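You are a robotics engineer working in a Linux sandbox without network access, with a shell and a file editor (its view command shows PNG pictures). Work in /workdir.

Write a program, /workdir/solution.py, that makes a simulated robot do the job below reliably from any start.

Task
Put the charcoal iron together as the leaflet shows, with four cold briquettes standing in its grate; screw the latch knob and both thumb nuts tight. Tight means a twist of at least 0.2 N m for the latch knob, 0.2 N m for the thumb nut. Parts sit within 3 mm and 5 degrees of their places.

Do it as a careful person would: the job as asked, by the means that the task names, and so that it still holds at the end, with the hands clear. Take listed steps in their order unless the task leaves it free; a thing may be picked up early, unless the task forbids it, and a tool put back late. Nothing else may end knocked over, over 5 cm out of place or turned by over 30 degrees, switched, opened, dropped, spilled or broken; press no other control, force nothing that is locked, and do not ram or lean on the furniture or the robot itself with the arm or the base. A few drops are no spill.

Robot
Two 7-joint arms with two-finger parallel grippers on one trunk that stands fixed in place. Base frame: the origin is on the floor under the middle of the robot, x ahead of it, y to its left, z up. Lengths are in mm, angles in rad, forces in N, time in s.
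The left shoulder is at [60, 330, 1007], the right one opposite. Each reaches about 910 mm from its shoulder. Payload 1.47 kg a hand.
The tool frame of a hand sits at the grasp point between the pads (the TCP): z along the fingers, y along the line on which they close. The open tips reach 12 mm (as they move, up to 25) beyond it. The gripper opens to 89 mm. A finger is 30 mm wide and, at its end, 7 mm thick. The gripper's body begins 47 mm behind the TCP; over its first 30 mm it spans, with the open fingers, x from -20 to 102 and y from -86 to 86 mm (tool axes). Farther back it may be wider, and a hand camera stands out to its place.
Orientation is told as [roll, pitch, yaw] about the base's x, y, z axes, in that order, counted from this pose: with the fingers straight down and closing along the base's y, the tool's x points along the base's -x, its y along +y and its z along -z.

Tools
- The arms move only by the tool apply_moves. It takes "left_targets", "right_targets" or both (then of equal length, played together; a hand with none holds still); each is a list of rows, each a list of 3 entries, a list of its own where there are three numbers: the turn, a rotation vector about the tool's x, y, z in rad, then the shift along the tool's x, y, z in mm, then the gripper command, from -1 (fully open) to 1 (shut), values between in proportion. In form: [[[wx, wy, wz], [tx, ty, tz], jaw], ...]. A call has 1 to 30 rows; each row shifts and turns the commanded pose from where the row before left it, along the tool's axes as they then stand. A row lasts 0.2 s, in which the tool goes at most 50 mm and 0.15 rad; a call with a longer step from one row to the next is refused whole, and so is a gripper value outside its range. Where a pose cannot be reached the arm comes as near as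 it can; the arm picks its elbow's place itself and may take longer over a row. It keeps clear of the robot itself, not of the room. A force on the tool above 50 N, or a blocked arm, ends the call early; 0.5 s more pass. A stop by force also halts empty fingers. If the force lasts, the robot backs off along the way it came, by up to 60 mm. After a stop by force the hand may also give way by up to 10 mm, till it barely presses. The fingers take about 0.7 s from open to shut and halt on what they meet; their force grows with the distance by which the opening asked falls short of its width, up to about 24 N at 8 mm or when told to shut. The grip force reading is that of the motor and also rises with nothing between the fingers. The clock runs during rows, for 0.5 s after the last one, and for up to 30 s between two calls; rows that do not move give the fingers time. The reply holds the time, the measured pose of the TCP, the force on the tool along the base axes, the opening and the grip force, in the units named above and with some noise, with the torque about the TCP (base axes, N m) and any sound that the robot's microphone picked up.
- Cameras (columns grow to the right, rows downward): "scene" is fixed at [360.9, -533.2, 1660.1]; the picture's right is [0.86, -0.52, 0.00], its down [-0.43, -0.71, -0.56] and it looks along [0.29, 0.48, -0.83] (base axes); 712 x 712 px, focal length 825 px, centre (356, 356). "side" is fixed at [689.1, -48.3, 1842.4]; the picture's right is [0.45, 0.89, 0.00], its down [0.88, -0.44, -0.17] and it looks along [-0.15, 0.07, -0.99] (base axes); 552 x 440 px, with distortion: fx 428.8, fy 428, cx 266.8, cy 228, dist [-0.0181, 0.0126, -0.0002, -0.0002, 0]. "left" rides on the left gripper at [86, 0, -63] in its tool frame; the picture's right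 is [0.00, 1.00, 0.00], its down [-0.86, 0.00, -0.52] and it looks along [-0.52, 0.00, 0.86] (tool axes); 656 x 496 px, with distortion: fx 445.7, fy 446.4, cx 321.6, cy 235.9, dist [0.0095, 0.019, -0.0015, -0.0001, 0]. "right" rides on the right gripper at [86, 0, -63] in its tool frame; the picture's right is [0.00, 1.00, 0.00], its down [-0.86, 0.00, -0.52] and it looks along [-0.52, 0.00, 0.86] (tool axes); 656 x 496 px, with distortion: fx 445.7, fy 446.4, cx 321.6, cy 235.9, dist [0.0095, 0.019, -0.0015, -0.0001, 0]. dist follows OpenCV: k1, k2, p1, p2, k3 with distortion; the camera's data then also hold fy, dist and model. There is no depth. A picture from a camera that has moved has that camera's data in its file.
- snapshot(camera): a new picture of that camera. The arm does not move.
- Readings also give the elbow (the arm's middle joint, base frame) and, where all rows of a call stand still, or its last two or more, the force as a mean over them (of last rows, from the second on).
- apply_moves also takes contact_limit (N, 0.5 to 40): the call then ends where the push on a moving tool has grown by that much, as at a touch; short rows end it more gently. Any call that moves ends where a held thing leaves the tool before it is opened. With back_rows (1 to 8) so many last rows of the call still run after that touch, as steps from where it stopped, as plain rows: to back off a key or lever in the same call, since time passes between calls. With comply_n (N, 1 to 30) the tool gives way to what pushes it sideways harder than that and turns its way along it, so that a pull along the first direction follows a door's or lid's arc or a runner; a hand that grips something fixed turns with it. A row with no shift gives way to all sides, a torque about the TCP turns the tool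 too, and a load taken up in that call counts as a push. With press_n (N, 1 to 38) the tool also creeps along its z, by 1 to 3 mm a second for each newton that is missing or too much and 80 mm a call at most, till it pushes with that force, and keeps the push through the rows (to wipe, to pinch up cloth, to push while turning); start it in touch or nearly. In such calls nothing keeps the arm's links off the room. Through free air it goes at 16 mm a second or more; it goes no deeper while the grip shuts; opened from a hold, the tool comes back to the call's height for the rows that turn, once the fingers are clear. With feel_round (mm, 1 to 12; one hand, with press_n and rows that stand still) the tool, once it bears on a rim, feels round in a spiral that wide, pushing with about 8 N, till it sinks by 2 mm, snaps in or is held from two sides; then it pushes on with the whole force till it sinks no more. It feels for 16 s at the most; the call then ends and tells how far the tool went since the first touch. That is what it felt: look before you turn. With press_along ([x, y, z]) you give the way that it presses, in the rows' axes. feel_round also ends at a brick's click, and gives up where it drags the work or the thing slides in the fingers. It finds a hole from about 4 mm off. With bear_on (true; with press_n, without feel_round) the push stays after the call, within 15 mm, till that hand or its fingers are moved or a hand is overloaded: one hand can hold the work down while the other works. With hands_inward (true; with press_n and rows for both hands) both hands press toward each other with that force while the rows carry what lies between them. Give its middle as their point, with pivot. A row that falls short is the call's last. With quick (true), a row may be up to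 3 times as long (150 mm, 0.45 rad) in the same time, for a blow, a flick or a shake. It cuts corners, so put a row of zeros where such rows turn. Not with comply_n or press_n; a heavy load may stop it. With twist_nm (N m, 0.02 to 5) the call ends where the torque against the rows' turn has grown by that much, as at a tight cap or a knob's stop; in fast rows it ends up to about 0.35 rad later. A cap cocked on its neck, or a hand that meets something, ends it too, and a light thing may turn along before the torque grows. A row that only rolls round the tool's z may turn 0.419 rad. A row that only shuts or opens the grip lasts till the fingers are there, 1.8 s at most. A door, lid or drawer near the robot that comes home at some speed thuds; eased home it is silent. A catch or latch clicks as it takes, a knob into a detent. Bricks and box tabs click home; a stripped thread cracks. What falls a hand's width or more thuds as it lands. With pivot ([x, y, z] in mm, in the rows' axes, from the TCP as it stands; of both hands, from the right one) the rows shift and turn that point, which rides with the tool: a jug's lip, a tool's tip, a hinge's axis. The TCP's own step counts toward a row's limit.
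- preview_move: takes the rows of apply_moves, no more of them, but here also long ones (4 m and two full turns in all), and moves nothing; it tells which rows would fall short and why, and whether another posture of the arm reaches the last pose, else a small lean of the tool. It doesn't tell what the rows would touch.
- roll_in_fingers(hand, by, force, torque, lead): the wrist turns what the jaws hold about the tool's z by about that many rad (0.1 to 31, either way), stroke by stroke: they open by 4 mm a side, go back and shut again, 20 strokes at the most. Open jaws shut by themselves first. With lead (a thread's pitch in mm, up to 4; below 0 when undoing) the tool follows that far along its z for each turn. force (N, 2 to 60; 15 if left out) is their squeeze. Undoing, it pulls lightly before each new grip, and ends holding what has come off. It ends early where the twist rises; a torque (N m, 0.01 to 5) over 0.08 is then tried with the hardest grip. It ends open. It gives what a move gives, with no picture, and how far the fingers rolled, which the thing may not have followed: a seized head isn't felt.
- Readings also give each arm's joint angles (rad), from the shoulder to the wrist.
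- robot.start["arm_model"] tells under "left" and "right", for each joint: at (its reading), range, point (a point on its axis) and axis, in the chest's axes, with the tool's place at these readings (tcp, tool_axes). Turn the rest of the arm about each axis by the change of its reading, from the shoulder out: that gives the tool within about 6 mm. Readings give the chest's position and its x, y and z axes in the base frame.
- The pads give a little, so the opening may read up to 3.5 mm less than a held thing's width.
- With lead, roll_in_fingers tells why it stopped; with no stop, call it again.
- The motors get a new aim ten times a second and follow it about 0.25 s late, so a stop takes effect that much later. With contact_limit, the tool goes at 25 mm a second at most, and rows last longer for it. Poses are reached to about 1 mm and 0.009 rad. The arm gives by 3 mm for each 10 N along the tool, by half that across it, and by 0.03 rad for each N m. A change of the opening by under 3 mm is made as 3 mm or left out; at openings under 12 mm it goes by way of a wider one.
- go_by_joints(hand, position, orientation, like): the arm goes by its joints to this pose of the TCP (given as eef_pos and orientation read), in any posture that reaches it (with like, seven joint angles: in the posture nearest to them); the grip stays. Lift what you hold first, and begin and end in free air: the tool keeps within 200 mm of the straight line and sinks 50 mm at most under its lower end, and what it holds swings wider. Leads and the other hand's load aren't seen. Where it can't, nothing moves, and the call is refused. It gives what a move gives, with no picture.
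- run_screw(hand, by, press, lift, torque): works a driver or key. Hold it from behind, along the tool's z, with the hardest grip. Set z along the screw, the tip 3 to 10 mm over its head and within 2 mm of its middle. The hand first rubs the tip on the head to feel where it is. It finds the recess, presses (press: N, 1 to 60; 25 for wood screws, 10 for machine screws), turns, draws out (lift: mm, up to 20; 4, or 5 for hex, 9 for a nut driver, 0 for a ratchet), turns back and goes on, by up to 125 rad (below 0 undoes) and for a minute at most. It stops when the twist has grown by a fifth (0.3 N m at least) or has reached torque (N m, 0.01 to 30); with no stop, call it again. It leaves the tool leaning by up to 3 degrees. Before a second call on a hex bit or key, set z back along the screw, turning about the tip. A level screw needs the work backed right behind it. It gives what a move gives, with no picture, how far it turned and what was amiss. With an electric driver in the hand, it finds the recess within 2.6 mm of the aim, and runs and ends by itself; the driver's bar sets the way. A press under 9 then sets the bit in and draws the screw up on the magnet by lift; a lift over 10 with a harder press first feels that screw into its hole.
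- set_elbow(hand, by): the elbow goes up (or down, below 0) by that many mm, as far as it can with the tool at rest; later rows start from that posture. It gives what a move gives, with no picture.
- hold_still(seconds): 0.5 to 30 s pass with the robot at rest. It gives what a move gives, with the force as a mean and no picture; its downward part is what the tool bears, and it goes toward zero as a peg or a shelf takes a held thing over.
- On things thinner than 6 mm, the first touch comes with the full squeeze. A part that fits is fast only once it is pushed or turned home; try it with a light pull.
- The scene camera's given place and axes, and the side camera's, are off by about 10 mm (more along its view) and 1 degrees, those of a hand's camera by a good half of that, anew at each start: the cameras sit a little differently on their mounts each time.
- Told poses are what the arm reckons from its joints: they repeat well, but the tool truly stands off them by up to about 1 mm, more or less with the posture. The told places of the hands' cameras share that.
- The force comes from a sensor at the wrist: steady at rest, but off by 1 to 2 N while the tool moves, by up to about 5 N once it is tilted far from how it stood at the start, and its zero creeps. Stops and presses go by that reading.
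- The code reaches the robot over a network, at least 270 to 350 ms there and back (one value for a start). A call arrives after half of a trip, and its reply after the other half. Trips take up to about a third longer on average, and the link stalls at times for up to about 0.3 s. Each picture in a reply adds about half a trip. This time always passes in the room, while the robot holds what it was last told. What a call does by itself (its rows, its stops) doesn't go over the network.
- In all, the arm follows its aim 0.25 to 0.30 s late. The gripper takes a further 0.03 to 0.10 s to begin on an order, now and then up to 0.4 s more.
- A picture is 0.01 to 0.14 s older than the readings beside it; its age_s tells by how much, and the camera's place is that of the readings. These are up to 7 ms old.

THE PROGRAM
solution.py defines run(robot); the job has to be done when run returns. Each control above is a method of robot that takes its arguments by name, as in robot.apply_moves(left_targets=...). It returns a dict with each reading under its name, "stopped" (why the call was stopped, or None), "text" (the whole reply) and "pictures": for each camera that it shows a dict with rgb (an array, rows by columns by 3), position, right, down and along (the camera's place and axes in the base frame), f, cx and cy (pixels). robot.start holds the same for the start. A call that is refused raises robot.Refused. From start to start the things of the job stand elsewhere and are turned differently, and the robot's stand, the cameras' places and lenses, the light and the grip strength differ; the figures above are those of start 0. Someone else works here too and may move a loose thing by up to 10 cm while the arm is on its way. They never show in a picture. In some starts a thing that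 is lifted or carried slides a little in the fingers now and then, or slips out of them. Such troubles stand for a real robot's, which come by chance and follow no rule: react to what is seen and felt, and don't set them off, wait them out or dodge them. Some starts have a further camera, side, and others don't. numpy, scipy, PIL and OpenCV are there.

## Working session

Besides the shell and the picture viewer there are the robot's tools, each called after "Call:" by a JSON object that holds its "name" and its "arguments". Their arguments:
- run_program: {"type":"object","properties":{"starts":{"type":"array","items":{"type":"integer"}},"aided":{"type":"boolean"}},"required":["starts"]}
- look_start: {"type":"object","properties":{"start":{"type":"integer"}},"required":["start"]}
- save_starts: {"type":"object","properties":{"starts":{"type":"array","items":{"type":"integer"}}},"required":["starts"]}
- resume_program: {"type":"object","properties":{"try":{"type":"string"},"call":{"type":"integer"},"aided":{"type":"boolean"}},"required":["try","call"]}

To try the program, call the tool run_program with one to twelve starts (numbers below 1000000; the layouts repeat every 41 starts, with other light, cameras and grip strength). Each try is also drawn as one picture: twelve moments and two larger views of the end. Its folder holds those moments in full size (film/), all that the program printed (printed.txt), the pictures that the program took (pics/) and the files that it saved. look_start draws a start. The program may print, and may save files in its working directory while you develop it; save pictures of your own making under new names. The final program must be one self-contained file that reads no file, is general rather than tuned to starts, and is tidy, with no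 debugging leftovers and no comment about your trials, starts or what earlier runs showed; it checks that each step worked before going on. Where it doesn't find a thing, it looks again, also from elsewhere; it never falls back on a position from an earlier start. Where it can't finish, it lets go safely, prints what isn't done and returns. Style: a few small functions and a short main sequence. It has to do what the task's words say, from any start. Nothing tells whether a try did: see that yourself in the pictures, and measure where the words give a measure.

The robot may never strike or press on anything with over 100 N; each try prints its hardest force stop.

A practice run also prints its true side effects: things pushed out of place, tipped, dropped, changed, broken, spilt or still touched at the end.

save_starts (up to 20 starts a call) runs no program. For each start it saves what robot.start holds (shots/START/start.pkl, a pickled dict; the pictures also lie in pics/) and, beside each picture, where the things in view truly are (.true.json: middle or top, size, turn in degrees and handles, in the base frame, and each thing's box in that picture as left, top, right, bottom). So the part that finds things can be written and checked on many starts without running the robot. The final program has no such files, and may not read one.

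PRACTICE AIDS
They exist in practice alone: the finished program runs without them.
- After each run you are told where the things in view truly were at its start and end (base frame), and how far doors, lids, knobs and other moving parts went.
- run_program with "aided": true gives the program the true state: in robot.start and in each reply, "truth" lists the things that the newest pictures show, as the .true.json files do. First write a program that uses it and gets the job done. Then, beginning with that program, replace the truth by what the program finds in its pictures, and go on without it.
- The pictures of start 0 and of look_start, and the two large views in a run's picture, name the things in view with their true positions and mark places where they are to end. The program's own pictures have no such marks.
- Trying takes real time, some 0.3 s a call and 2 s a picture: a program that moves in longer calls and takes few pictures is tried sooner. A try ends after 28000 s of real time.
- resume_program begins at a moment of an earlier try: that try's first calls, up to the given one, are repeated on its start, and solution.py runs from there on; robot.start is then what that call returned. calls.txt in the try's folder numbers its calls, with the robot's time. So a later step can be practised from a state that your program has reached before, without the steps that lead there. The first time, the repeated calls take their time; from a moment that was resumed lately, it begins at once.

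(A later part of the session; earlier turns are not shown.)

```bash
cd /workdir/dev; cat src/5_arm.py src/6_planning.py
```

```text
# ---------------------------------------------------------------- the arms

FULL_WIDTH = 88.8
DOWNWARD = spun("y", 180)
STILL = [0, 0, 0]


def hand_pose(yaw, tilt=0.0):
    """The tool turned about the vertical, then tilted so that its camera rises."""
    return spun("z", yaw) @ DOWNWARD @ spun("y", tilt)


def headroom(tools, points, room):
    """How far the tool must rise from each pose to be clear of everything around."""
    return np.maximum(50, 15 - room.gaps(tools, points, 20))


class Arm:
    """An arm with its calibration. The robot's own poses are called told, all others are true.

    Its wrist keeps out of the barred balls, where the other arm stands and rests.
    """

    def __init__(self, robot, name):
        self.robot, self.name = robot, name
        model = robot.start["arm_model"][name]
        chest = frame(robot.start["chest axes"], robot.start["chest position"])
        self.pivots, self.axes = moved(chest, np.array(model["point"])), np.array(model["axis"]) @ chest[:3, :3].T
        self.axes /= norm(self.axes, axis=1, keepdims=True)
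        self.zero, self.zero_tool = np.array(model["at"]), chest @ frame(model["tool_axes"], model["tcp"])
        self.low, self.high = np.array(model["range"]).T
        self.side = np.sign(self.pivots[0, 1])
        self.rest = at(300, 480 * self.side, 1090) @ hand_pose(-90 * self.side)
        self.barred = [(point * (1, -1, 1), 240) for point in (self.pivots[0], self.rest[:3, 3] + (0, 0, 100))]
        self.calibration, self.cast = np.zeros(12), None
        self.load = self.grasp = self.span = self.taken = None
        self.tried = []
        self.read(robot.start)
        self.aim, self.opening = self.told, self.width

    def chain(self, joints):
        """For rows of joint angles: the tool's pose, and each joint's pivot and axis."""
        joints = np.atleast_2d(joints)
        link, pivots, axes = np.tile(np.eye(4), (len(joints), 1, 1)), [], []
        for angle, pivot, axis in zip((joints - self.zero).T[..., None, None], self.pivots, self.axes):
            pivots.append(link[:, :3, :3] @ pivot + link[:, :3, 3])
            axes.append(link[:, :3, :3] @ axis)
            cross = np.cross(np.eye(3), axis)
            link[:, :3, :3] = link[:, :3, :3] @ (np.eye(3) + np.sin(angle) * cross + (1 - np.cos(angle)) * cross @ cross)
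            link[:, :3, 3] = pivots[-1] - link[:, :3, :3] @ pivot
        return link @ self.zero_tool, np.stack(pivots, 1), np.stack(axes, 1)

    def correction(self, joints):
        """What makes a told pose true, given the calibrated offsets of the first six joints."""
        told, true = self.chain([joints, joints + np.r_[self.calibration[6:], 0]])[0]
        return true @ inv(told)

    def camera(self):
        return CAMERA @ pose(self.calibration[:3], self.calibration[3:6])

    def solve(self, targets, joints, rounds=14):
        """Joint angles for the targets near the given ones, and how awkward they are (inf: out of reach)."""
        joints = np.array(np.broadcast_to(joints, (len(targets), 7)))
        for remaining in range(rounds, 0, -1):
            tools, pivots, axes = self.chain(joints)
            turns = Rotation.from_matrix(targets[:, :3, :3] @ tools[:, :3, :3].transpose(0, 2, 1)).as_rotvec()
            error = np.c_[(targets - tools)[:, :3, 3] / 300, turns][..., None]
            columns = np.concatenate([np.cross(axes, tools[:, None, :3, 3] - pivots) / 300, axes], 2)
            rows = columns.transpose(0, 2, 1)
            cramped = np.maximum(self.low + 0.45 - joints, 0) - np.maximum(joints - self.high + 0.45, 0)
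            step = (cramped - 0.2 * joints * (0, 0, 1, 0, 1, 0, 0))[..., None] * (remaining > 5)
            step = (step + columns @ np.linalg.solve(rows @ columns + 1e-3 * np.eye(6), error - rows @ step))[..., 0]
            joints += step / np.maximum(1, np.abs(step).max(1, keepdims=True) / 0.6)
            joints = np.clip(joints, self.low + 0.12, self.high - 0.12)
        twist = np.abs(joints[:, [2, 4]])
        cost = twist.sum(1) + 4 * ramp(joints[:, 3], 1.0, 0.55) + 2 * ramp(np.abs(joints[:, 6]), 2.4, 3)
        fine = (300 * norm(error, axis=(1, 2)) < 1.5) & (joints[:, 3] > 0.55) & (twist < 1.3).all(1)
        for point, radius in self.barred:
            fine &= norm(pivots[:, 4] - point, axis=1) > radius
        return joints, np.where(fine, cost, np.inf)

    def postures(self, targets, room):
        """The easiest posture for each target that keeps the forearm off the room, and its cost."""
        away = targets[:, :3, 3] - 245 * targets[:, :3, 2] - self.pivots[0]
        seeds = np.tile([0, 0.2, 0, 1.7, 0, 1.3, 0], (3, len(targets), 1))
        seeds[..., 0] = np.arctan2(away[:, 1], away[:, 0]) * self.axes[0, 2]
        seeds[..., 6] = [[-2], [0], [2]]
        joints, cost = self.solve(np.tile(targets, (3, 1, 1)), seeds.reshape(-1, 7), 22)
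        pivots = self.chain(joints)[1]
        forearm = np.linspace(pivots[:, 3], pivots[:, 4], 8)
        cost[(forearm[..., 2] - room.height(forearm, 50)).min(0) < 70] = np.inf
        best = cost.reshape(3, -1).argmin(0) * len(targets) + np.arange(len(targets))
        return joints[best], cost[best]

    def effort(self, tools, heights, room):
        """How awkward it is to reach each pose and to rise from it by its height."""
        joints, cost = self.postures(tools, room)
        raised = tools.copy()
        raised[:, 2, 3] += heights
        return np.maximum(cost, self.solve(raised, joints)[1])

    def repetition(self, tools):
        """For each pose, a cost for how often about the same one has been tried in this step."""
        return sum(5 * (norm((tools - tried) * (40, 40, 40, 1), axis=(-2, -1)) < 20) for tried in self.tried)

    def read(self, reply):
        turn = Rotation.from_euler("xyz", reply[f"{self.name}_orientation"]).as_rotvec()
        self.told = pose(reply[f"{self.name}_eef_pos"], turn) @ DOWNWARD
        self.joints, self.width = np.array(reply[f"{self.name}_joint angles"]), reply[f"{self.name}_width"]
        self.force, self.torque = np.array(reply[f"{self.name}_ft_force"]), np.array(reply[f"{self.name}_torque"])

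    def tool(self):
        return self.correction(self.joints) @ self.told

    def aimed(self):
        return self.correction(self.joints) @ self.aim

    def lost_load(self):
        return self.load and self.width < self.span - 6

    def finish(self, reply, aim):
        """Takes in a reply. Tells whether the call ran to its end and reached its aim."""
        self.read(reply)
        miss = np.inf if reply["stopped"] else norm(vector(inv(aim) @ self.told) * (1, 1, 1, 60, 60, 60))
        self.aim = aim if miss < 2.5 else self.told
        if self.lost_load():
            raise Setback(f"the {self.load.kind} slipped out")
        return miss < 5

    def play(self, steps, **options):
        """Runs rows given as (step of the tool, opening)."""
        for first in range(0, len(steps), 30):
            aim, rows = self.aim, []
            for step, self.opening in steps[first:first + 30]:
                aim, change = aim @ step, vector(step)
                rows.append([change[3:].tolist(), change[:3].tolist(), max(-1.0, 1 - 2 * self.opening / FULL_WIDTH)])
            if not self.finish(self.robot.apply_moves(**{f"{self.name}_targets": rows}, **options), aim):
                return False
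        return True

    def steps_to(self, target, stride=30):
        told = inv(self.correction(self.solve(target[None], self.joints, 4)[0][0])) @ target
        change = vector(inv(self.aim) @ told)
        turn = 0.4 if norm(change[3:5]) < 1e-3 and norm(change[:3]) < 1e-3 else 0.14
        count = int(max(norm(change[:3]) / stride, norm(change[3:]) / turn)) + 1
        way = [pose(*np.split(change * k / count, 2)) for k in range(count + 1)]
        return [(inv(a) @ b, self.opening) for a, b in zip(way, way[1:])]

    def move(self, target, stride=30, **options):
        return self.play(self.steps_to(target, stride), **options)

    def press(self, seconds, **options):
        """Pushes straight down by feel."""
        self.play([(np.eye(4), self.opening)] * round(5 * seconds), press_along=(-self.told[2, :3]).tolist(), **options)
        self.aim = self.told

    def grip(self, width):
        self.play([(np.eye(4), width)] * 2)

    def outline(self):
        """Points on the hand and on what it holds, in the tool frame."""
        points = hand_points(round(max(self.width, self.opening)))
        return np.r_[points, moved(inv(self.grasp), self.load.shape.edges["point"])] if self.load else points

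    def raised(self, joints, height):
        """A posture that much higher, drawn in toward the shoulder as far as the reach demands."""
        tool = self.chain(joints)[0][0]
        inward = (self.pivots[0] - tool[:3, 3]) * (1, 1, 0)
        targets = [pose(inward / norm(inward) * pull + (0, 0, height)) @ tool for pull in (0, 25, 50, 90, 140)]
        found, cost = self.solve(np.array(targets), joints)
        return found[cost.argmin() if np.isfinite(cost.min()) else -1]

    def travel(self, target, joints, room):
        """Goes by the joints to a pose, as low as the things on the way allow."""
        for height in (0, 40, 90, 160, 240):
            corners = [self.raised(end, height) for end in (self.joints, joints) if height]
            way = [self.joints, *corners, joints]
            tools = self.chain(np.concatenate([np.linspace(a, b, 25) for a, b in zip(way, way[1:])]))[0]
            gaps = room.gaps(tools, self.outline(), 16)
            if gaps.min() > min(10, gaps[0] - 3) and gaps[25 if corners else 0:].min() > 10:
                for corner in corners:
                    self.swing(corner)
                return self.swing(joints, inv(self.correction(joints)) @ target)
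        raise Setback(f"the {self.name} arm has no free way")

    def swing(self, joints, told=None, longest=2.0):
        """Follows the straight line in joint space, in pieces that the robot accepts."""
        if np.abs(joints - self.joints).max() > longest:
            self.swing((joints + self.joints) / 2, None, longest)
            return self.swing(joints, told, longest)
        told = self.chain(joints)[0][0] if told is None else told
        angles = Rotation.from_matrix((told @ DOWNWARD)[:3, :3]).as_euler("xyz")
        try:
            reply = self.robot.go_by_joints(hand=self.name, position=told[:3, 3].tolist(),
                                            orientation=angles.tolist(), like=joints.tolist())
        except self.robot.Refused as refusal:
            span = np.abs(joints - self.joints).max()
            if span < 0.3:
                self.barred.append((self.chain(joints)[1][0, 4], 110))
                raise Setback(f"the {self.name} arm was refused a move: {refusal}") from None
            return self.swing(joints, told, 0.8 * span)
        if not self.finish(reply, told):
            raise Setback(f"the {self.name} arm did not arrive: {reply['stopped']}")

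    def visit(self, target, room, height=0):
        """Goes to a pose, or to that height over it in a posture from which the way down is easy."""
        ends = np.array([at(z=height) @ target, target])
        joints, above = self.solve(ends[[0, 0]], self.postures(ends, room)[0])
        below = self.solve(ends[[1, 1]], joints)[1]
        cost = above + np.minimum(below, 20)
        if np.isinf(cost.min()):
            raise Setback(f"the {self.name} arm cannot reach its aim")
        self.travel(ends[0], joints[cost.argmin()], room)

    def hover(self, tool, room):
        """Goes to where a straight way down leads to the pose."""
        self.tried.append(tool)
        self.visit(tool, room, headroom(tool, self.outline(), room)[0])

    def withdraw(self, room):
        self.move(at(z=headroom(self.tool(), self.outline(), room)[0]) @ self.aimed(), stride=12)

    def snap(self):
        self.read(self.robot.hold_still(seconds=0.5))
        return View(self, self.robot.snapshot(camera=self.name)["pictures"][self.name])

    def viewpoint(self, point, yaw, tilt, distance, room):
        """The free and reachable way to look at a point that comes nearest to the one asked for."""
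        changes = list(itertools.product((0, 20, -20, 45, -45, 80, -80, 130, -130), (0, 15, -15, 30), (0, 50, 100)))
        cameras = [hand_pose(yaw + turn, tilt + tip_up) @ CAMERA for turn, tip_up, _ in changes]
        for camera, (_, _, further) in zip(cameras, changes):
            camera[:3, 3] = point - (distance + further) * camera[:3, 2]
        tools = np.array(cameras) @ inv(CAMERA)
        joints, cost = self.postures(tools, room)
        cost += np.abs(changes) @ (1 / 25, 1 / 15, 1 / 40) + np.where(room.gaps(tools, self.outline(), 20) < 20, np.inf, 0)
        return cost.min(), tools[cost.argmin()], joints[cost.argmin()]



# ---------------------------------------------------------------- planning grasps

GRIPS = {"grate": (11.4, -2.2, 33), "lid": (24, np.mean(LID_STUDS), 11), "shield": (50, 0, 1.5), "handle": (28, 0, 11),
         "briquette": (28, 0, 24), "knob": (28, 0, 27), "pillar": (20, 0, 27), "nut": (27, 0, 9)}
PLAY, LEAST_PLAY = 11, 7
Family = namedtuple("Family", "width tilt grasps costs")
Hop = namedtuple("Hop", "cost arm source width grasp target")
NO_HOP = Hop(np.inf, None, None, None, None, None)


def opening(kind):
    return round(GRIPS[kind][0] + PLAY)


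@lru_cache(None)
def swept(width, play=PLAY):
    """Points of the open hand, and of the finger tips shut on a part of that width."""
    shut = hand_points(round(width))
    return np.r_[hand_points(round(width + play)), shut[shut[:, 2] > 18]]


def family(kind, pinch, width, tilt, depths, count=None):
    """The best tool poses, in a part's frame, that are slid sideways and inward from a pinch, with a cost for a poor hold."""
    shape, rated = SHAPES[kind], []
    pad = np.mgrid[-12:13, :1, -28:-1].reshape(3, -1).T + (0, width / 2 - 1.3, tip(width))
    for side, depth in itertools.product(sorted(range(-56, 57, 7), key=abs), depths):
        grasp = pinch @ spun("y", tilt) @ at(side, 0, depth - tip(width))
        area = min((shape.gaps(moved(grasp, pad * (1, way, 1))).min(1) < 0).sum() for way in (1, -1))
        if area >= 20 and shape.gaps(moved(grasp, hand_points(round(width + PLAY)))).min() > 2.5:
            swinging = 3 * abs(grasp[1, 1]) if kind == "lid" else 0
            rated.append((3 * ramp(area, 130, 20) + abs(side) / 10 + swinging, grasp))
    rated = sorted(rated, key=lambda pair: pair[0])[:count]
    return Family(width, tilt, np.array([grasp for _, grasp in rated]), np.array([cost for cost, _ in rated]))


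@lru_cache(None)
def usual_family(kind, yaw, tilt):
    width, x, z = GRIPS[kind]
    depths = 10, 7, 4.5, 2, 0.7, -0.5, -4
    return family(kind, at(x, 0, z) @ hand_pose(yaw), width, tilt, depths, 15 if kind in ROUND_PARTS else None)


def usual_families(kind):
    """The grasps with which a part can be put in its seat, straight ones first."""
    tilts, yaws = [0, 15, -15, 30, -30], range(0, 360, 15 if kind == "lid" else 180)
    if kind in ROUND_PARTS:
        tilts, yaws = tilts + [45, -45, 52, 60, -60, 67, 75, -75, 90, -90, 105, -105, 120, -120, 135, -135], [0]
    return (usual_family(kind, yaw, tilt) for tilt in tilts for yaw in yaws)


def level_families(kind, place):
    """Grasps with level fingers across any side of a part, however it lies."""
    axes = alike(kind, place)[0][:3, :3].T
    for tilt, (x, y, z) in itertools.product((0, 20, -20), [*axes, *-axes]):
        pinch = inv(place) @ at(*moved(place, SHAPES[kind].middle)) @ hand_pose(np.degrees(np.arctan2(-x, y)))
        across = moved(inv(pinch), SHAPES[kind].corners)[:, 1]
        if abs(z) < 0.6 and np.ptp(across) < 70:
            yield family(kind, pinch @ at(y=across.min() + np.ptp(across) / 2), round(np.ptp(across)), tilt, range(-6, 18))


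def alike(kind, place):
    """The poses that show a part just as this one does, and let about level fingers take it."""
    if kind not in ROUND_PARTS:
        return np.array([place, place @ spun("z", 180)][:1 + (kind in TWO_ENDED)])
    if abs(place[2, 2]) > 0.99:
        return np.array([place @ spun("z", yaw) for yaw in range(0, 360, 15)])
    level = place @ spun("z", np.degrees(np.arctan2(place[2, 1], place[2, 0])))
    ends = [level, level @ upended(SHAPES[kind])][:1 + (kind in TWO_ENDED)]
    return np.array([end @ spun("z", yaw + roll) for end in ends for yaw in (0, 180) for roll in (0, 8, -8, 17, -17)])


def crowding(width, tools, room):
    """A cost for how near the hand comes to other things at each pose; inf where it can't get by them."""
    gaps = room.gaps(tools, swept(width, LEAST_PLAY), 0)
    costs, free = np.where(gaps < -0.3, np.inf, 4 * ramp(gaps, 2, 0)), gaps >= -0.3
    for play, margin, wanted, cost in ((LEAST_PLAY, 2, 1, 7), (PLAY, 2, 2.5, 6), (PLAY, 4, 0.5, 3), (PLAY, 8, 0.5, 1)):
        costs[free] += cost * ramp(room.gaps(tools[free], swept(width, play), margin), wanted, 0)
    return costs


def options(arms, kind, places, width, grasps, room):
    """The cost, by arm, place and grasp, of holding a part there."""
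    tools = places[:, None] @ grasps
    costs = crowding(width, tools.reshape(-1, 4, 4), room).reshape(tools.shape[:2]) + 14 * np.abs(tools[..., 2, 1])
    free = np.isfinite(costs).any(1)
    easiest, costs = tools[free, costs[free].argmin(1)], np.tile(costs, (len(arms), 1, 1))
    if free.any():
        heights = np.maximum(headroom(easiest, swept(width), room), 15 - room.gaps(places[free], SHAPES[kind].edges["point"], 20))
        for arm, cost in zip(arms, costs):
            cost[free] += arm.effort(easiest, heights + 5, room)[:, None] + arm.repetition(tools[free])
    return costs


def best_hop(arms, kind, place, targets, room, extra=0, anyhow=False):
    """The cheapest way for one arm to take a part from its place to one of the targets."""
    best, sources = NO_HOP, place[None] if anyhow else alike(kind, place)
    for width, tilt, grasps, holds in level_families(kind, place) if anyhow else usual_families(kind):
        if abs(tilt) / 12 + 1 >= best.cost:
            break
        taking = options(arms, kind, sources, width, grasps, room) if len(grasps) else np.inf
        if np.isfinite(taking).any():
            giving = options(arms, kind, targets, width, grasps, room) + np.reshape(extra, (-1, 1))
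            total = taking + giving.min(1, keepdims=True) + holds + abs(tilt) / 12
            arm, source, grasp = np.unravel_index(total.argmin(), total.shape)
            if total.min() < best.cost:
                target = targets[giving[arm, :, grasp].argmin()]
                best = Hop(total.min(), arms[arm], sources[source], width, grasps[grasp], target)
    return best


def free_spots(board, radius, room):
    """Roomy places on the board, apart from one another, the handiest first."""
    spots = moved(board, np.mgrid[-400:401:15, -135:136:15, :1].reshape(3, -1).T)
    bare = np.abs(room.heights[0] - board[2, 3]) < 4
    space = cv2.distanceTransform((room.heights[0] < board[2, 3] + 4).astype(np.uint8), cv2.DIST_L2, 3)[Room.cells(spots)]
    usable = (cv2.distanceTransform(bare.astype(np.uint8), cv2.DIST_L2, 3)[Room.cells(spots)] > radius) & (space > radius + 15)
    merit = np.minimum(space - radius, 55) - 0.1 * norm(spots[:, :2] - (430, 0), axis=1)
    spots = spots[usable][np.argsort(-merit[usable])]
    return [spots[k] for k in apart(spots, 70)[:10]]


def standing_at(spot):
    return np.array([at(*spot) @ spun("z", yaw) for yaw in range(0, 360, 15)])


def lying_at(spot, kind):
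    return np.array([at(*spot + (0, 0, GRIPS[kind][0] / 2)) @ spun("z", yaw) @ spun("y", 90) @ at(*-SHAPES[kind].middle) @ spun("z", roll)
                     for yaw in range(0, 360, 30) for roll in (0, 180)])


def detour(arms, part, seats, board, room):
    """A hop to a spot on the board from which the seat is easier to reach, with the cost of both."""
    kind, best = part.kind, NO_HOP
    spots = free_spots(board, part.shape.radius, room)
    for spot in spots:
        first = best_hop(arms, kind, part.pose, standing_at(spot), room)
        cost = first.cost + best_hop(arms, kind, first.target, seats, room).cost if first.arm else np.inf
        best = first._replace(cost=cost + 2) if cost + 2 < best.cost else best
        if best.cost < 18:
            break
    if best.arm or not spots or kind not in ROUND_PARTS:
        return best
    lying = np.concatenate([lying_at(spot, kind) for spot in spots[:4]])
    width, _, grasps, _ = usual_family(kind, 0, 60)
    onward = options(arms, kind, lying, width, grasps, room).min((0, 2)).reshape(-1, 2).min(1).repeat(2)
    return best_hop(arms, kind, part.pose, lying, room, onward + 20)


def escape(arms, part, board, room):
    """A hop that takes a part out of an awkward place to a free spot, tilted as it is."""
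    foot = np.r_[part.middle()[:2], moved(part.pose, part.shape.corners)[:, 2].min()]
    targets = [at(*spot) @ spun("z", yaw) @ at(*-foot) @ part.pose
               for spot in free_spots(board, part.shape.radius, room)[:3] for yaw in range(0, 360, 45)]
    return best_hop(arms, part.kind, part.pose, np.array(targets), room, 30, anyhow=True) if targets else NO_HOP


def stroke_window(arms, kind, tool, room):
    """The arm, the middle pose and the half angle for the longest free turns about the tool's axis."""
    tools = np.array([tool @ spun("z", yaw) for yaw in range(0, 360, 5)])
    free = room.gaps(tools, hand_points(opening(kind)), 4) > 1
    halves = 5 * (np.cumprod([np.roll(free, k) & np.roll(free, -k) for k in range(18)], 0).sum(0) - 1)
    rated = []
    for arm in arms:
        joints = arm.postures(tools, room)[0]
        reach = np.minimum(halves, np.degrees(arm.high[6] - np.abs(joints[:, 6])) - 15)
        cost = arm.effort(tools, headroom(tools, swept(GRIPS[kind][0]), room), room) + np.where(reach < 20, np.inf, -reach / 10)
        cost += arm.repetition(tools)
        rated.append((cost.min(), arm, tools[cost.argmin()], reach[cost.argmin()]))
    cost, *window = min(rated, key=lambda option: option[0])
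    if np.isinf(cost):
        raise Setback(f"there is no room to turn the {kind}")
    return window
```

```bash
cd /workdir/dev; cat src/7_bench.py; cat wrap.py; cat lg
```

```text
# ---------------------------------------------------------------- keeping track of the things

PARTS = {"body": 1, "lid": 1, "grate": 1, "shield": 1, "handle": 1, **ROUND_PARTS}
TOUR = [(-110, 400, 250, 31, 320), (100, 400, 200, 31, 320), (130, 220, 180, 40, 300), (-110, 220, 150, 31, 310),
        (0, 350, 100, 15, 330), (130, 80, 110, 35, 300), (0, 0, 90, 5, 290), (-130, 50, 130, 31, 300),
        (0, 0, 180, 55, 280), (0, 0, 230, 31, 250), (0, 130, 280, 10, 320), (240, 110, 180, 55, 480)]


class Bench:
    """The two arms, and the things on the table as far as they are known."""

    def __init__(self, robot):
        self.arms = [Arm(robot, name) for name in ("left", "right")]
        self.active = self.arms[0]
        self.things, self.table, self.begun = [], TABLE, False

    def named(self, kind):
        return [thing for thing in self.things if thing.kind == kind]

    def missing(self):
        held = [arm.load.kind for arm in self.arms if arm.load]
        counts = {kind: count - len(self.named(kind)) - held.count(kind) for kind, count in PARTS.items()}
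        return {kind: count for kind, count in counts.items() if count}

    def room(self, *left_out):
        return Room(self.table, [thing for thing in self.things if thing not in left_out])

    def wary_room(self, height=120):
        """A room that allows for parts up to that height whose places are not known."""
        return Room(self.table + height, self.things)

    def park(self, arm):
        if norm(arm.tool()[:3, 3] - arm.rest[:3, 3]) > 20:
            arm.visit(arm.rest, self.wary_room())

    def use(self, arm):
        """Gets the other arm out of this one's way."""
        self.active = arm
        self.park(self.arms[arm is self.arms[0]])

    def look(self, point, yaw, tilt, distance, room, arms=None):
        """A view of a point from about that direction, in a list; an empty one if there is no way there."""
        ways = [(arm, *arm.viewpoint(point, yaw, tilt, distance, room)) for arm in arms or self.arms]
        arm, cost, tool, joints = min(ways, key=lambda way: way[1] + 2 * (way[0] is not self.active))
        if np.isinf(cost):
            return []
        self.use(arm)
        try:
            if arm.opening < FULL_WIDTH:
                arm.grip(FULL_WIDTH)
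            arm.travel(tool, joints, room)
        except Setback:
            return []
        return [arm.snap()]

    def look_around(self, point, distance, room, count=3):
        arm = self.active
        yaw, turn = heading(arm.tool() @ DOWNWARD), -120 * np.sign(arm.joints[6] * arm.chain(arm.joints)[2][0, 6, 2])
        return [view for k in range(count) for view in self.look(point, yaw + k * turn, 10, distance, room)]

    def tour(self, spread=1.0, turn=0):
        """Views all over the board and around it."""
        middle, room = self.named("board")[0].pose[:3, 3], self.wary_room()
        return [view for arm in sorted(self.arms, key=lambda arm: arm is not self.active) for x, y, yaw, tilt, distance in TOUR
                for view in self.look(middle + (spread * x, spread * y * arm.side, 0), yaw * arm.side + turn, tilt, distance, room, [arm])]

    def find_board(self):
        views = []
        for x in (480, 380, 600):
            for arm in sorted(self.arms, key=lambda arm: arm is not self.active):
                views += self.look(np.array([x, 250 * arm.side, TABLE]), 270 * arm.side, 31, 480, self.wary_room(), [arm])
            for place in likely_places("board", views, TABLE + BOARD_THICKNESS, [], 1):
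                place = fit(SHAPES["board"], place, views, [], (24, 16, 10, 6), spreads(20, 2, 0.3, 3))
                return Thing("board", place if place[0, 1] > 0 else place @ spun("z", 180)), views
        raise Setback("the board is not to be seen")

    def survey(self):
        """Finds the board, the leaflet and the large parts, and calibrates the arms on them."""
        board, views = self.find_board()
        leaflet = Thing("leaflet", board.pose @ at(0, 195, -BOARD_THICKNESS))
        self.things = [board, leaflet]
        views += self.tour()
        calibrate(self.arms, [board], views, (24, 16, 10, 6))
        self.table = board.pose[2, 3] - BOARD_THICKNESS
        self.things = [board]
        self.spot(views, [kind for kind in PARTS if kind not in ROUND_PARTS])
        calibrate(self.arms, self.things, views, (6, 4, 3, 3))
        self.table = board.pose[2, 3] - BOARD_THICKNESS
        for thing in self.things[1:]:
            thing.pose = settled(thing.kind, thing.pose, views, screens_for(self.things, thing), self.room(thing))
        leaflet.pose = leaflet_place(board.pose, views, screens_for(self.things))
        self.things.append(leaflet)
        self.complete(views)

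    def spot(self, views, kinds, hunches=(), least=SURE):
        """Adds the missing parts of these kinds that the views show. Gives the doubtful places."""
        doubtful = []
        for kind, count in self.missing().items():
            if kind in kinds:
                for quality, place in candidates(kind, count, views, self.things, self.room(), hunches, self.begun):
                    if quality > least:
                        self.things.append(Thing(kind, place))
                    else:
                        doubtful.append(place)
        return doubtful

    def complete(self, views, hunches=()):
        """Looks closer, and then from elsewhere, until no part is missing."""
        close = []
        for least, elsewhere in ((0.45, None), (0.41, (1, 0)), (0.39, (1.3, 40)), (0.37, (0.8, -40))):
            for place in self.spot((self.tour(*elsewhere) if elsewhere else views) + close, PARTS, hunches):
                close, hunches = close[-6:] + self.look_around(place[:3, 3], 260, self.wary_room()), [*hunches, place]
                self.spot(close, PARTS, [place], least)
            if not self.missing():
                return
        raise Setback(f"not found: {', '.join(self.missing())}")

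    def search(self, part):
        """Finds a part again that is not where it was taken to be."""
        self.things = [thing for thing in self.things if thing is not part]
        self.complete(self.look_around(part.middle(), 340, self.wary_room()), [part.pose])

    def refit(self, thing, views, spread, held=(), widely=False):
        """A thing's pose by fresh views, and how well they bear it out."""
        screens, rated = screens_for(self.things, thing) + list(held), []
        guesses = [thing.pose] + ([scan(thing.kind, thing.pose, views, screens, self.room(thing))[1]] if widely else [])
        for guess in guesses:
            place = fit(thing.shape, guess, views, screens, (12, 8, 5, 3, 3), spread)
            rated.append((place, support(thing.shape, place, views, screens) - 0.05 * (guess is not thing.pose)))
        return max(rated, key=lambda pair: pair[1])

    def iron(self):
        """The body, and the parts that have been put on it."""
        return [thing for thing in self.things if thing.kind in PARTS and not thing.loose]

    def next_parts(self, kind):
        """The loose parts of a kind; those that lie in or on the iron come before all others."""
        body, = self.named("body")
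        loose = [part for part in self.named(kind) if part.loose]
        return [part for part in loose if (np.abs(moved(inv(body.pose), part.middle())[:2]) < (125, 55)).all()] or loose

    def follow(self, anchor, seen):
        """Moves the iron over the board to where one of its parts is seen, if that is truly elsewhere."""
        middle = at(*anchor.middle())
        nudge = vector(inv(middle) @ seen @ inv(anchor.pose) @ middle) * (1, 1, 0, 0, 0, 1)
        if norm(nudge[:3]) + 100 * abs(nudge[5]) > 2.2:
            for thing in self.iron():
                thing.pose = middle @ pose(nudge[:3], nudge[3:]) @ inv(middle) @ thing.pose

    def sight_iron(self, views):
        """How the views show the iron, as a move from where it is taken to be; None if they don't show it there."""
        anchor = max(self.iron(), key=lambda thing: (thing.kind == "lid", thing.kind == "body"))
        seen, quality = self.refit(anchor, views, spreads(3, 2, 0.5, 1.5))
        if quality < 0.25:
            return None
        if quality > 0.4:
            self.follow(anchor, seen)
        return seen @ inv(anchor.pose)

    def check_iron(self):
        """Makes sure where the iron stands, and looks for it further afield if it has been moved."""
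        body, = self.named("body")
        others = [thing for thing in self.things if thing not in self.iron()]
        for distance in (300, 400, 340):
            views = self.look_around(body.middle(), distance, self.wary_room(190), 2 + (distance > 300))
            if self.sight_iron(views) is not None:
                return
            for quality, place in candidates("body", 1, views, others, Room(self.table, others), [body.pose]):
                if quality > 0.3:
                    self.follow(body, place)
        raise Setback("the iron is not to be seen")

    def review(self):
        """Looks over the whole bench again for loose parts that have moved."""
        views = self.tour()
        for part in [thing for thing in self.things if thing.loose]:
            near = nearest_views(part.middle(), views, screens_for(self.things, part), 5)
            if self.refit(part, near, spreads(1, 1, 1, 1))[1] < SURE - 0.1:
                self.things.remove(part)
        self.complete(views)
"dev wrapper: logs calls, compares with the truth, saves states and views"
import sys,pickle,time,os,traceback,json
import numpy as np,cv2
sys.path.insert(0,'/workdir/dev')
import sol
from sol import *
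KIND={'fire grate':'grate','charcoal briquette':'briquette','iron lid':'lid','heat shield':'shield','handle pillar':'pillar','wooden handle':'handle','latch knob':'knob','thumb nut':'nut','charcoal iron':'body','iron parts board':'board','iron leaflet':'leaflet'}
np.set_printoptions(precision=1,suppress=True,linewidth=200)
class G: told=set();n=0;t=0;truth=[];bench=None;views=[];depth=0;last=None;pic=0
def log(*a):
    print(f'[{G.n} {G.t:.0f}s]'+' '*G.depth,*a,file=G.f,flush=True)
class Proxy:
    def __init__(s,r): s.r=r;s.start=r.start;s.Refused=r.Refused
    def __getattr__(s,name):
        def call(**k):
            try: r=getattr(s.r,name)(**k)
            except s.r.Refused as e:
                G.n+=1;log('. REFUSED',name,str(e)[:150]);raise
            G.n+=1;G.t=r.get('time',G.t)
            if name=='snapshot':
                tr=r.get('truth') or [];G.truth=tr if isinstance(tr,list) else tr['things'];G.last=r['pictures'][k['camera']];G.pic+=1
            else:
                G.reply=r
                h=k.get('hand') or ('left' if 'left_targets' in k else 'right' if 'right_targets' in k else None)
                if h:
                    o={a:b for a,b in k.items() if a not in('left_targets','right_targets','hand','position','orientation','like','press_along')}
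                    known=set(r)|{'time'};extra=[l for l in r['text'].split('\n') if l.split(':')[0].strip() not in known and l.strip()]
                    log('.',name[:5],h[0],len(k.get(h+'_targets',[])),o or '','p',np.array(r[h+'_eef_pos']),'w',r[h+'_width'],'F',np.array(r[h+'_ft_force']),'Tz',r[h+'_torque'][2],'G',r[h+'_gripper_force'],'STOP '+r['stopped'] if r['stopped'] else '',{a:r[a] for a in r if 'sound' in a or 'heard' in a} or '',' | '.join(extra)[:260])
            return r
        return call
def err(t):
    c=[x for x in G.truth if KIND.get(x['name'])==t.kind]
    if not c: return 'n/a'
    m=t.middle();o=min(c,key=lambda x:norm(x['centre']-m))
    return f"est{m} lean{lean(t.pose):.1f} err{m-o['centre']} tilt{o['tilt']}"+(f" dyaw{(heading(t.pose)-o['yaw']+90)%180-90:.1f}" if t.kind not in ROUND_PARTS else '')
def wrap(owner,name,after=None,before=None):
    f=getattr(owner,name)
    def g(*a,**k):
        log('>',name,before(*a) if before else '');G.depth+=1
        try: r=f(*a,**k)
        except Setback as e:
            G.depth-=1;log('! SETBACK',name,e);raise
        G.depth-=1
        if after: log('<',name,after(r,*a))
        return r
    setattr(owner,name,g)
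def state(b):
    return dict(n=G.n,things=[(t.kind,t.pose,t.loose) for t in b.things],table=b.table,active=b.arms.index(b.active),reply={k:v for k,v in G.reply.items() if k not in('pictures','truth')},
      arms=[dict(calibration=a.calibration.copy(),cast=a.cast,aim=a.aim,opening=a.opening) for a in b.arms],start=G.start)
def main(robot,resume=None,until=None,extra=None):
    G.f=open('log.txt','w');p=Proxy(robot);t0=time.time()
    snap=Arm.snap
    def snap2(a):
        v=snap(a);b=G.bench;pic={k:x for k,x in G.last.items() if k!='rgb'}
        G.views.append(dict(n=G.n,name=a.name,pic=pic,joints=a.joints,width=a.width,cal=a.calibration.copy(),cast=a.cast,truth=G.truth,things=[(t.kind,t.pose) for t in b.things],load=a.load and (a.load.kind,a.grasp)))
        log('. snap',a.name,len(G.views)-1)
        for t in G.truth:
            k=KIND.get(t['name'])
            if k in PARTS and b.named(k) and k not in b.missing() and not (a.load and a.load.kind==k):
                d=min(norm(x.middle()-t['centre']) for x in b.named(k))
                if d>6 and (k,str(t['centre'])) not in G.told: G.told.add((k,str(t['centre'])));log('? ELSEWHERE',k,t['centre'],t['tilt'],t['yaw'],f'{d:.0f}')
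        return v
    Arm.snap=snap2
    fin=Arm.finish
    def fin2(a,reply,aim):
        a.read(reply);m=vector(inv(aim)@a.told)*(1,1,1,60,60,60)
        print(G.n,a.name,int(bool(reply['stopped'])),a.load.kind if a.load else '-',*m.round(2),*a.force,file=G.m,flush=True)
        return fin(a,reply,aim)
    Arm.finish=fin2;G.m=open('miss.txt','w')
    init=Bench.__init__
    def init2(b,r): init(b,r);G.bench=b
    Bench.__init__=init2
    refit=Bench.refit
    def refit2(b,t,*a,**k):
        place,q=refit(b,t,*a,**k);log('= refit',t.kind,f'q{q:.2f}','moved',moved(place,t.shape.middle)-t.middle(),err(Thing(t.kind,place)));return place,q
    Bench.refit=refit2
    cand=sol.candidates
    def cand2(kind,*a):
        r=cand(kind,*a);log('= candidates',kind,[(round(float(q),2),str(moved(x,SHAPES[kind].middle)),round(lean(x))) for q,x in r]);return r
    sol.candidates=cand2
    wrap(sol,'pick',before=lambda b,t,h:f"{t.kind} {h.arm.name} cost{h.cost:.1f} w{h.width} at{t.middle()} lean{lean(t.pose):.0f} grasp{h.grasp[:3,3]} tilt{np.degrees(np.arcsin(h.grasp[2,0])):.0f}")
    g0={}
    def bl(a,*r): g0[0]=a.grasp;return ''
    wrap(sol,'check_load',before=bl,after=lambda r,a,*x:f"slid{vector(inv(g0[0])@a.grasp)*[1,1,1,57,57,57]} q{support(a.load.shape,a.load.pose,r,[]):.2f} "+err(a.load))
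    wrap(sol,'lower',after=lambda r,a,t,e,*x:f"{r} off{(a.tool()@inv(a.grasp)-t)[:3,3]}")
    wrap(sol,'greatest_twist',after=lambda r,*a:r);wrap(sol,'tighten',before=lambda a,t,h,k:h,after=lambda r,*a:r)
    wrap(sol,'sits',after=lambda r,*a:r)
    for n in('unload','release','set_down','insert','screw','recover','carry','clear_hands'): wrap(sol,n)
    for n in('search','survey','tour','check_iron','review'): wrap(Bench,n)
    co=sol.carry_out
    def co2(b,step,n):
        k=G.k=[i for i,s in enumerate(ALL) if s is step][0]
        if not n: pickle.dump(state(b),open(f'state{k}.pkl','wb'))
        log(f'==== STEP {k} {step.kind} try {n} real {time.time()-t0:.0f}')
        return co(b,step,n)
    sol.carry_out=co2;ALL=list(STEPS)
    if extra: extra(p)
    try:
        if resume:
            s=pickle.load(open(resume,'rb'));G.start=s['start'];p.start={**s['start'],**s['reply']};G.n=s['n'];G.reply=s['reply'];k=int(resume.split('state')[1][:-4])
            def survey(b):
                b.things=[Thing(x,y) for x,y,_ in s['things']];b.table=s['table'];b.active=b.arms[s['active']]
                for t,x in zip(b.things,s['things']): t.loose=x[2]
                for a,x in zip(b.arms,s['arms']): a.__dict__.update(x)
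            Bench.survey=survey;sol.STEPS=ALL[k:until]
        else: G.start={k:v for k,v in robot.start.items() if k not in('pictures','truth')};sol.STEPS=ALL[:until]
        sol.run(p)
    except Exception: log(traceback.format_exc());print(traceback.format_exc()[-700:])
    finally:
        pickle.dump(dict(start=G.start,views=G.views),open('views.pkl','wb'));print(f'calls {G.n} robot {G.t:.0f}s real {time.time()-t0:.0f}s')
#!/bin/bash
# lg RUN from to : log lines by call number
awk -v a=$2 -v b=$3 '{n=substr($1,2)+0; if (n>=a && n<=b) print}' /workdir/runs/$1/log.txt | grep -v -e 'go_by' -e '\. snap' | sed -E "s/stopped in (row [0-9]+) \([a-z]+ hand\): /\1 /; s/ by as much as was asked.*//; s/\{'contact_limit': ([0-9.]+)\}/cl\1/; s/ +/ /g; s/\. apply/./" | cut -c1-${4:-200}
```

```bash
cd /workdir/dev; ./lg 031_start83 462 560 220
```

```text
[462 918s] ? ELSEWHERE knob [515.0, -238.0, 843.0] 0 -38.0 8
[466 925s] = refit lid q0.47 moved [-0.3 1.1 -0.7] est[ 514. -148.9 870.3] lean0.3 err[-0. 0.1 -0.7] tilt0 dyaw-0.3
[466 925s] = refit knob q0.67 moved [ 1.6 -0.7 0.2] est[ 515. -238.5 843.2] lean1.0 err[-0. -0.5 0.2] tilt0
[466 925s] < sits True
[466 925s] ==== STEP 7 shield try 0 real 1522
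[466 925s] > pick shield right cost1.5 w50 at[ 554.6 -440.3 763.3] lean0 grasp[-0. 0. 17.3] tilt-0
[467 928s] . r 2 p [ 520.9 -231.2 987.5] w 60.8 F [ 0.2 -0.3 -0.5] Tz -0.01 G 0.1 
[470 931s] = refit shield q0.76 moved [-0.1 0.7 -0.1] est[ 554.5 -439.5 763.2] lean0.1 err[-0.5 0.5 1.2] tilt0 dyaw-0.2
[471 933s] . r 1 p [ 554. -439.1 817.9] w 60.8 F [ 0. -0.1 -0.5] Tz -0.01 G 0.0 
[472 936s] . r 8 cl6 p [ 554.9 -438.8 778.2] w 60.8 F [-0.1 -0.2 -0.3] Tz -0.01 G 0.1 
[473 938s] . r 2 p [ 554.9 -438.9 778.7] w 49.9 F [-0.1 -0.1 -0.7] Tz -0.02 G 23.5 
[474 940s] . r 5 p [ 554.6 -439.4 827.9] w 49.9 F [ 0.2 -0.4 -2. ] Tz -0.01 G 23.7 
[474 940s] > check_load 
[476 941s] < check_load slid[ 0.4 -0.1 -0.6 0.2 -0.1 0.4] q0.66 est[ 554.6 -439.6 812.3] lean0.2 err[-0.4 0.4 0.3] tilt0 dyaw-0.1
[476 941s] > insert 
[476 941s] > carry 
[478 946s] ! SETBACK carry the shield slipped out
[478 946s] ! SETBACK insert the shield slipped out
[478 946s] ==== STEP 7 shield try 1 real 1563
[478 946s] > recover 
[479 949s] . r 5 p [ 529.4 -286.6 1028. ] w 0.0 F [ 0.2 -0.3 -0.6] Tz -0.01 G 12.4 
[479 949s] > search 
[480 951s] . r 2 p [ 529.5 -286.5 1027.9] w 88.3 F [ 0.3 -0.1 -0.4] Tz -0.01 G 0.0 
[493 972s] = candidates shield [(0.86, '[ 520.6 -299.1 765. ]', 9)]
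[493 972s] > check_iron 
[500 983s] = refit lid q0.58 moved [-0.1 -0.1 0.4] est[ 514.2 -150.1 871.4] lean0.2 err[ 0.2 -1.1 0.4] tilt0 dyaw-0.2
[500 983s] > pick shield right cost30.6 w50 at[ 520.6 -299.1 765. ] lean9 grasp[42. 0. 23.6] tilt-0
[501 990s] . r 2 p [ 549. -145.3 997. ] w 61.4 F [ 0. -0.3 0. ] Tz -0.01 G 0.0 
[506 997s] = refit shield q0.86 moved [-0.3 -0.1 -0. ] est[ 520.3 -299.2 765. ] lean9.1 err[-0.7 -0.2 -0. ] tilt9 dyaw0.3
[507 999s] . r 1 p [ 475.8 -307.1 880.7] w 61.4 F [ 0. -0.1 0. ] Tz -0.02 G 0.0 
[508 1004s] . r 20 cl6 p [ 476.2 -299.5 780.9] w 61.4 F [ 0.1 -0.3 -0.1] Tz 0.0 G 0.1 
[509 1006s] . r 6 cl3 p [ 475.9 -299.5 777.2] w 61.4 F [ 0.2 -0.1 0.4] Tz 0.0 G 0.2 STOP row 6 the force on the tool changed
[510 1008s] . r 2 p [ 476.2 -300.1 778.9] w 49.9 F [-0.6 -1.9 4.1] Tz 0.0 G 23.5 
[511 1011s] . r 10 p [ 476.1 -301.1 889.4] w 49.9 F [ 0. -3.3 -2.5] Tz -0.12 G 24.2 
[511 1011s] > check_load 
[513 1013s] < check_load slid[0. 0. 0. 0. 0. 0.] q0.00 est[ 521.1 -301.3 875.3] lean9.3 err[19.1 -2.3 46.3] tilt53 dyaw-4.1
[513 1013s] ! SETBACK pick the shield hangs askew in the fingers
[513 1013s] ==== STEP 7 shield try 2 real 1651
[513 1013s] > recover 
[514 1015s] . r 5 p [ 476.1 -299.1 938.9] w 50.6 F [ 0.5 -0.1 -1.8] Tz -0.01 G 24.4 
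[514 1015s] > unload 
[516 1018s] . r 23 cl10 p [ 477.3 -301.7 895.1] w 49.9 F [ 0. -2.9 -0.7] Tz -0.11 G 23.1 STOP row 3 the force on the tool changed
[517 1020s] . r 30 cl3 p [ 476.8 -301.7 895.4] w 49.9 F [-0.8 -2.7 0. ] Tz -0.09 G 23.2 STOP row 2 the force on the tool changed
[517 1020s] > release 
[518 1021s] . r 2 p [ 476.1 -300.1 895.2] w 58.2 F [ 0. -0.5 -0.1] Tz -0.01 G 0.0 
[519 1023s] . r 5 p [ 476.2 -300.5 945.4] w 58.2 F [ 0.2 -0.2 -0.2] Tz -0.01 G 0.0 
[519 1023s] > search 
[520 1025s] . r 2 p [ 476.3 -300.5 945.2] w 89.0 F [ 0. -0.4 -0.3] Tz 0.0 G 0.1 
[533 1046s] = candidates shield [(0.88, '[ 442. -308.5 753.6]', 0)]
[533 1046s] > check_iron 
[540 1058s] = refit lid q0.58 moved [-0.2 -0. -0.2] est[ 514.1 -150.1 870.9] lean0.2 err[ 0.1 -1.1 -0.1] tilt0 dyaw-0.2
[540 1058s] > pick shield right cost10.0 w50 at[ 442. -308.5 753.6] lean0 grasp[-0. 0. 23.6] tilt-0
[541 1061s] . r 2 p [ 548.9 -149. 996.8] w 60.8 F [ 0.3 -0.1 -0.3] Tz -0.01 G 0.2 
[546 1067s] = refit shield q0.76 moved [ 0.4 0.2 -0. ] est[ 442.4 -308.3 753.6] lean0.3 err[ 0.4 -0.3 0.6] tilt0 dyaw0.4
[547 1069s] . r 1 p [ 442.7 -307.6 815.5] w 60.8 F [ 0.6 -0.1 -0.3] Tz -0.01 G 0.0 
[548 1072s] . r 9 cl6 p [ 442.5 -307.9 775.2] w 60.8 F [ 0.3 -0.2 -0.2] Tz -0.02 G 0.0 
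[549 1074s] . r 6 cl3 p [ 442.4 -308.1 772.7] w 60.8 F [0.1 0.1 0.2] Tz -0.01 G 0.1 STOP row 6 the force on the tool changed
[550 1076s] . r 2 p [ 443.4 -308.6 774.8] w 49.9 F [ 0.1 -1.6 3.7] Tz 0.0 G 23.9 
[551 1079s] . r 8 p [ 442.2 -308.2 859.9] w 49.9 F [ 0.4 -0.3 -2.1] Tz -0.01 G 23.9 
[551 1079s] > check_load 
[553 1080s] < check_load slid[ 0.3 -0.1 0.1 0. 0.7 0.1] q0.68 est[ 441.4 -308.5 839.4] lean1.0 err[ 0.4 -0.5 -0.6] tilt0 dyaw0.3
[553 1080s] > insert 
[553 1080s] > carry 
[556 1086s] > check_load 
[558 1088s] < check_load slid[ 0.3 -0. 0. 0.2 -0.7 -0. ] q0.71 est[ 514.3 -119. 936.5] lean0.7 err[-0.7 0. 0.5] tilt1 dyaw-0.4
[558 1088s] = refit lid q0.67 moved [-0.6 0. 0. ] est[ 513.7 -150. 871.1] lean0.0 err[-0.3 -1. 0.1] tilt0 dyaw-0.1
[558 1088s] > lower 
[559 1090s] . r 2 cl8 p [ 513.7 -117.3 948.4] w 49.9 F [ 0.4 -0.6 -1.9] Tz -0.01 G 24.4 
[560 1092s] . r 6 cl4 p [ 513.5 -117.7 932.5] w 49.9 F [ 0.4 -0.4 -1.8] Tz -0.02 G 23.7 
```

```bash
cd /workdir/dev; grep -n "SETBACK" ../runs/031_start108/log.txt ../runs/031_start112/log.txt ../runs/031_start93/log.txt
```

```text
../runs/031_start112/log.txt:846:[674 1384s]  ! SETBACK carry the nut cannot be set down as it is held
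../runs/031_start112/log.txt:847:[674 1384s] ! SETBACK insert the nut cannot be set down as it is held
../runs/031_start93/log.txt:632:[507 1058s] ! SETBACK pick the handle slipped out
```

```bash
cd /workdir/dev; ./lg 031_start112 650 730 200
```

```text
[650 1343s] . r 1 p [565.1 -54.3 936.5] w 27.2 F [2.7 1.4 0.2] Tz 0.32 G 27.8 
[650 1343s] < greatest_twist 0.32
[650 1343s] < tighten 0.32
[651 1344s] . r 2 p [564.8 -54.4 936.4] w 38.3 F [0.2 0.4 0.2] Tz -0.01 G 0.1 
[652 1346s] . r 5 p [564.7 -54.9 986.1] w 38.3 F [0. 0.3 0.1] Tz -0.01 G 0.0 
[652 1346s] > sits 
[653 1348s] . r 2 p [564.8 -54.9 986.1] w 88.7 F [0. 0.3 0.1] Tz -0.01 G 0.1 
[656 1351s] ? ELSEWHERE nut [565.0, -54.0, 915.0] 0 -46.0 7
[660 1358s] = refit lid q0.56 moved [-0.2 0.1 0.5] est[ 564.2 -149.5 871.2] lean0.3 err[ 0.2 -0.5 0.2] tilt0 dyaw-0.0
[660 1358s] = refit nut q0.63 moved [ 0.1 0.1 -0.3] est[564.3 -53.5 914.6] lean1.3 err[-0.7 0.5 -0.4] tilt0
[660 1358s] < sits True
[660 1358s] ==== STEP 12 nut try 0 real 2405
[660 1358s] > pick nut left cost4.7 w27 at[ 392.2 -221.5 752.4] lean58 grasp[ 6.3 0. 32.5] tilt15
[662 1363s] . l 2 p [ 300.4 480.1 1090.9] w 38.3 F [-1.4 0.8 -0.8] Tz 0.02 G 0.0 
[668 1375s] = refit nut q0.67 moved [-0.7 0.4 -0. ] est[ 391.6 -221.2 752.4] lean60.4 err[0.6 0.8 0.4] tilt51
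[669 1377s] . l 1 p [ 372.5 -221.5 812.2] w 38.3 F [-1.8 0.9 -0.7] Tz -0.03 G 0.0 
[670 1379s] . l 9 cl6 p [ 372.5 -221.7 770.8] w 38.3 F [-1.5 0.7 -0.6] Tz 0.0 G 0.0 
[671 1381s] . l 2 p [ 372.6 -221.3 770.6] w 26.8 F [-1.7 0.8 -0.6] Tz 0.02 G 27.2 
[672 1383s] . l 5 p [ 372.6 -220.9 820.5] w 26.8 F [-1.5 0.9 -1.5] Tz -0.03 G 27.6 
[672 1383s] > check_load 
[674 1384s] < check_load slid[ 3.9 -0.1 0.9 0. -10.4 -0. ] q0.50 est[ 390.3 -220.5 801.9] lean50.1 err[-0.7 0.5 -0.1] tilt52
[674 1384s] > insert 
[674 1384s] > carry 
[674 1384s] ! SETBACK carry the nut cannot be set down as it is held
[674 1384s] ! SETBACK insert the nut cannot be set down as it is held
[674 1384s] ==== STEP 12 nut try 1 real 2436
[674 1384s] > recover 
[675 1387s] . l 5 p [ 372.3 -221.8 870.8] w 26.8 F [-1.3 0.6 -1.5] Tz -0.01 G 27.3 
[675 1387s] > unload 
[675 1387s] > set_down 
[675 1387s] > carry 
[676 1390s] > check_load 
[678 1392s] < check_load slid[ 0.3 0.1 -0. 0. -0.3 -0. ] q0.67 est[424.6 55.9 809.2] lean0.3 err[-0.4 -0.1 0.2] tilt2
[679 1394s] . l 3 p [423.7 56.7 791.2] w 26.8 F [-1.4 0.6 -1.2] Tz 0.03 G 27.9 
[680 1396s] . l 4 cl3 p [423.6 56.6 785.5] w 26.8 F [-1.3 0.6 -0.5] Tz 0.03 G 27.9 STOP row 4 the force on the tool changed
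[680 1396s] > release 
[681 1397s] . l 2 p [423.6 56.7 785.5] w 35.3 F [-1.6 0.6 -0.7] Tz 0.04 G 0.0 
[682 1399s] . l 5 p [423.7 56.7 835.4] w 35.3 F [-1.6 1. -1. ] Tz 0.02 G 0.1 
[683 1401s] . l 2 p [424. 56.6 835.5] w 88.7 F [-1.4 0.6 -0.6] Tz 0.03 G 0.0 
[690 1411s] = refit nut q0.77 moved [-0.3 0.4 -0.9] est[424.2 56.1 758.6] lean0.8 err[ 0.2 0.1 -0.4] tilt0
[690 1411s] > check_iron 
[699 1424s] = refit lid q0.52 moved [-0. 0.5 -0.6] est[ 564.3 -149.2 870.1] lean0.2 err[ 0.3 -0.2 -0.9] tilt0 dyaw-0.3
[699 1424s] > pick nut right cost1.1 w27 at[424.2 56. 758.7] lean0 grasp[-0. 0. 29.6] tilt-0
[701 1429s] . r 2 p [ 299.6 -480.7 1090.6] w 37.6 F [0.2 0.4 0.1] Tz 0.0 G 0.1 
[704 1434s] = refit nut q0.71 moved [-0.3 -0.6 -0. ] est[424. 55.4 758.7] lean0.0 err[-0. -0.6 -0.3] tilt0
[705 1435s] . r 1 p [425.1 54.7 822.9] w 37.6 F [0.3 0.5 0.1] Tz -0.01 G 0.2 
[706 1438s] . r 9 cl6 p [424.5 54.3 781.9] w 37.6 F [0. 0.4 0.2] Tz 0.0 G 0.0 
[707 1439s] . r 2 p [425.5 54.6 781.8] w 28.1 F [0.4 0.3 0.1] Tz -0.01 G 27.7 
[708 1441s] . r 5 p [425. 53.9 831.7] w 28.1 F [ 0.1 0.3 -0.8] Tz 0.0 G 27.6 
[708 1441s] > check_load 
[710 1443s] < check_load slid[ 0.5 0. 0.1 -0. -0.5 -0. ] q0.71 est[423.7 54.5 808.5] lean0.5 err[-0.3 -0.5 -0.5] tilt1
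[710 1443s] > insert 
[710 1443s] > carry 
[713 1449s] > check_load 
[715 1451s] < check_load slid[ 0.1 0. 0.2 -0.1 -0.1 0. ] q0.73 est[ 564.6 -184.6 972.3] lean0.1 err[-0.4 0.4 0.3] tilt1
[715 1451s] = refit lid q0.63 moved [ 0.2 -0. -0. ] est[ 564.6 -149.7 870.7] lean0.1 err[ 0.6 -0.7 -0.3] tilt0 dyaw-0.3
[715 1451s] > lower 
[716 1454s] . r 8 cl8 p [ 565.3 -185.4 955.7] w 28.1 F [ 0.1 0.3 -0.4] Tz -0.01 G 28.1 
[717 1456s] . r 6 cl4 p [ 565. -184.8 948.2] w 28.1 F [-1.1 1.7 -0.6] Tz 0.0 G 27.9 STOP row 5 the force on the tool changed
[718 1461s] . r 4 {'press_n': 6, 'feel_round': 4} p [ 564.1 -184.3 944.8] w 28.1 F [-0.4 1. -0.2] Tz -0.02 G 28.2 STOP row 4 it sank and bears again, or is held from two sides; the commanded pose is n
[718 1461s] < lower True off[-1. 0.8 0.3]
[718 1461s] > release 
[719 1463s] . r 2 p [ 564.1 -184.3 944.8] w 34.7 F [0.1 0.3 0. ] Tz 0.0 G 0.0 
[720 1465s] . r 5 p [ 564.7 -183.7 994.1] w 34.7 F [ 0.1 0.2 -0.1] Tz -0.01 G 0.0 
[720 1465s] > sits 
[721 1468s] . r 2 p [ 564.7 -183.7 994.2] w 88.7 F [ 0.2 0.2 -0.2] Tz 0.0 G 0.0 
[728 1477s] = refit lid q0.59 moved [-0.4 -0.6 -0.1] est[ 563.9 -150.2 870.6] lean0.1 err[-0.1 -1.2 -0.4] tilt0 dyaw-0.3
[728 1477s] = refit nut q0.56 moved [-0.1 0.7 5.9] est[ 563.6 -183.8 920.6] lean0.8 err[-0.4 0.2 -1.4] tilt0
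[728 1477s] = refit nut q0.61 moved [-0.1 0.9 3.2] est[ 563.6 -183.7 921.3] lean1.2 err[-0.4 0.3 -0.7] tilt0
[728 1477s] = refit nut q0.64 moved [-0.1 1. 0.2] est[ 563.6 -183.6 921.8] lean1.4 err[-0.4 0.4 -0.2] tilt0
[728 1477s] < sits True
[728 1477s] > screw 
[729 1479s] . r 2 p [ 558.8 -178.6 1056.8] w 38.3 F [ 0.4 0.4 -0.1] Tz 0.01 G 0.1 
```

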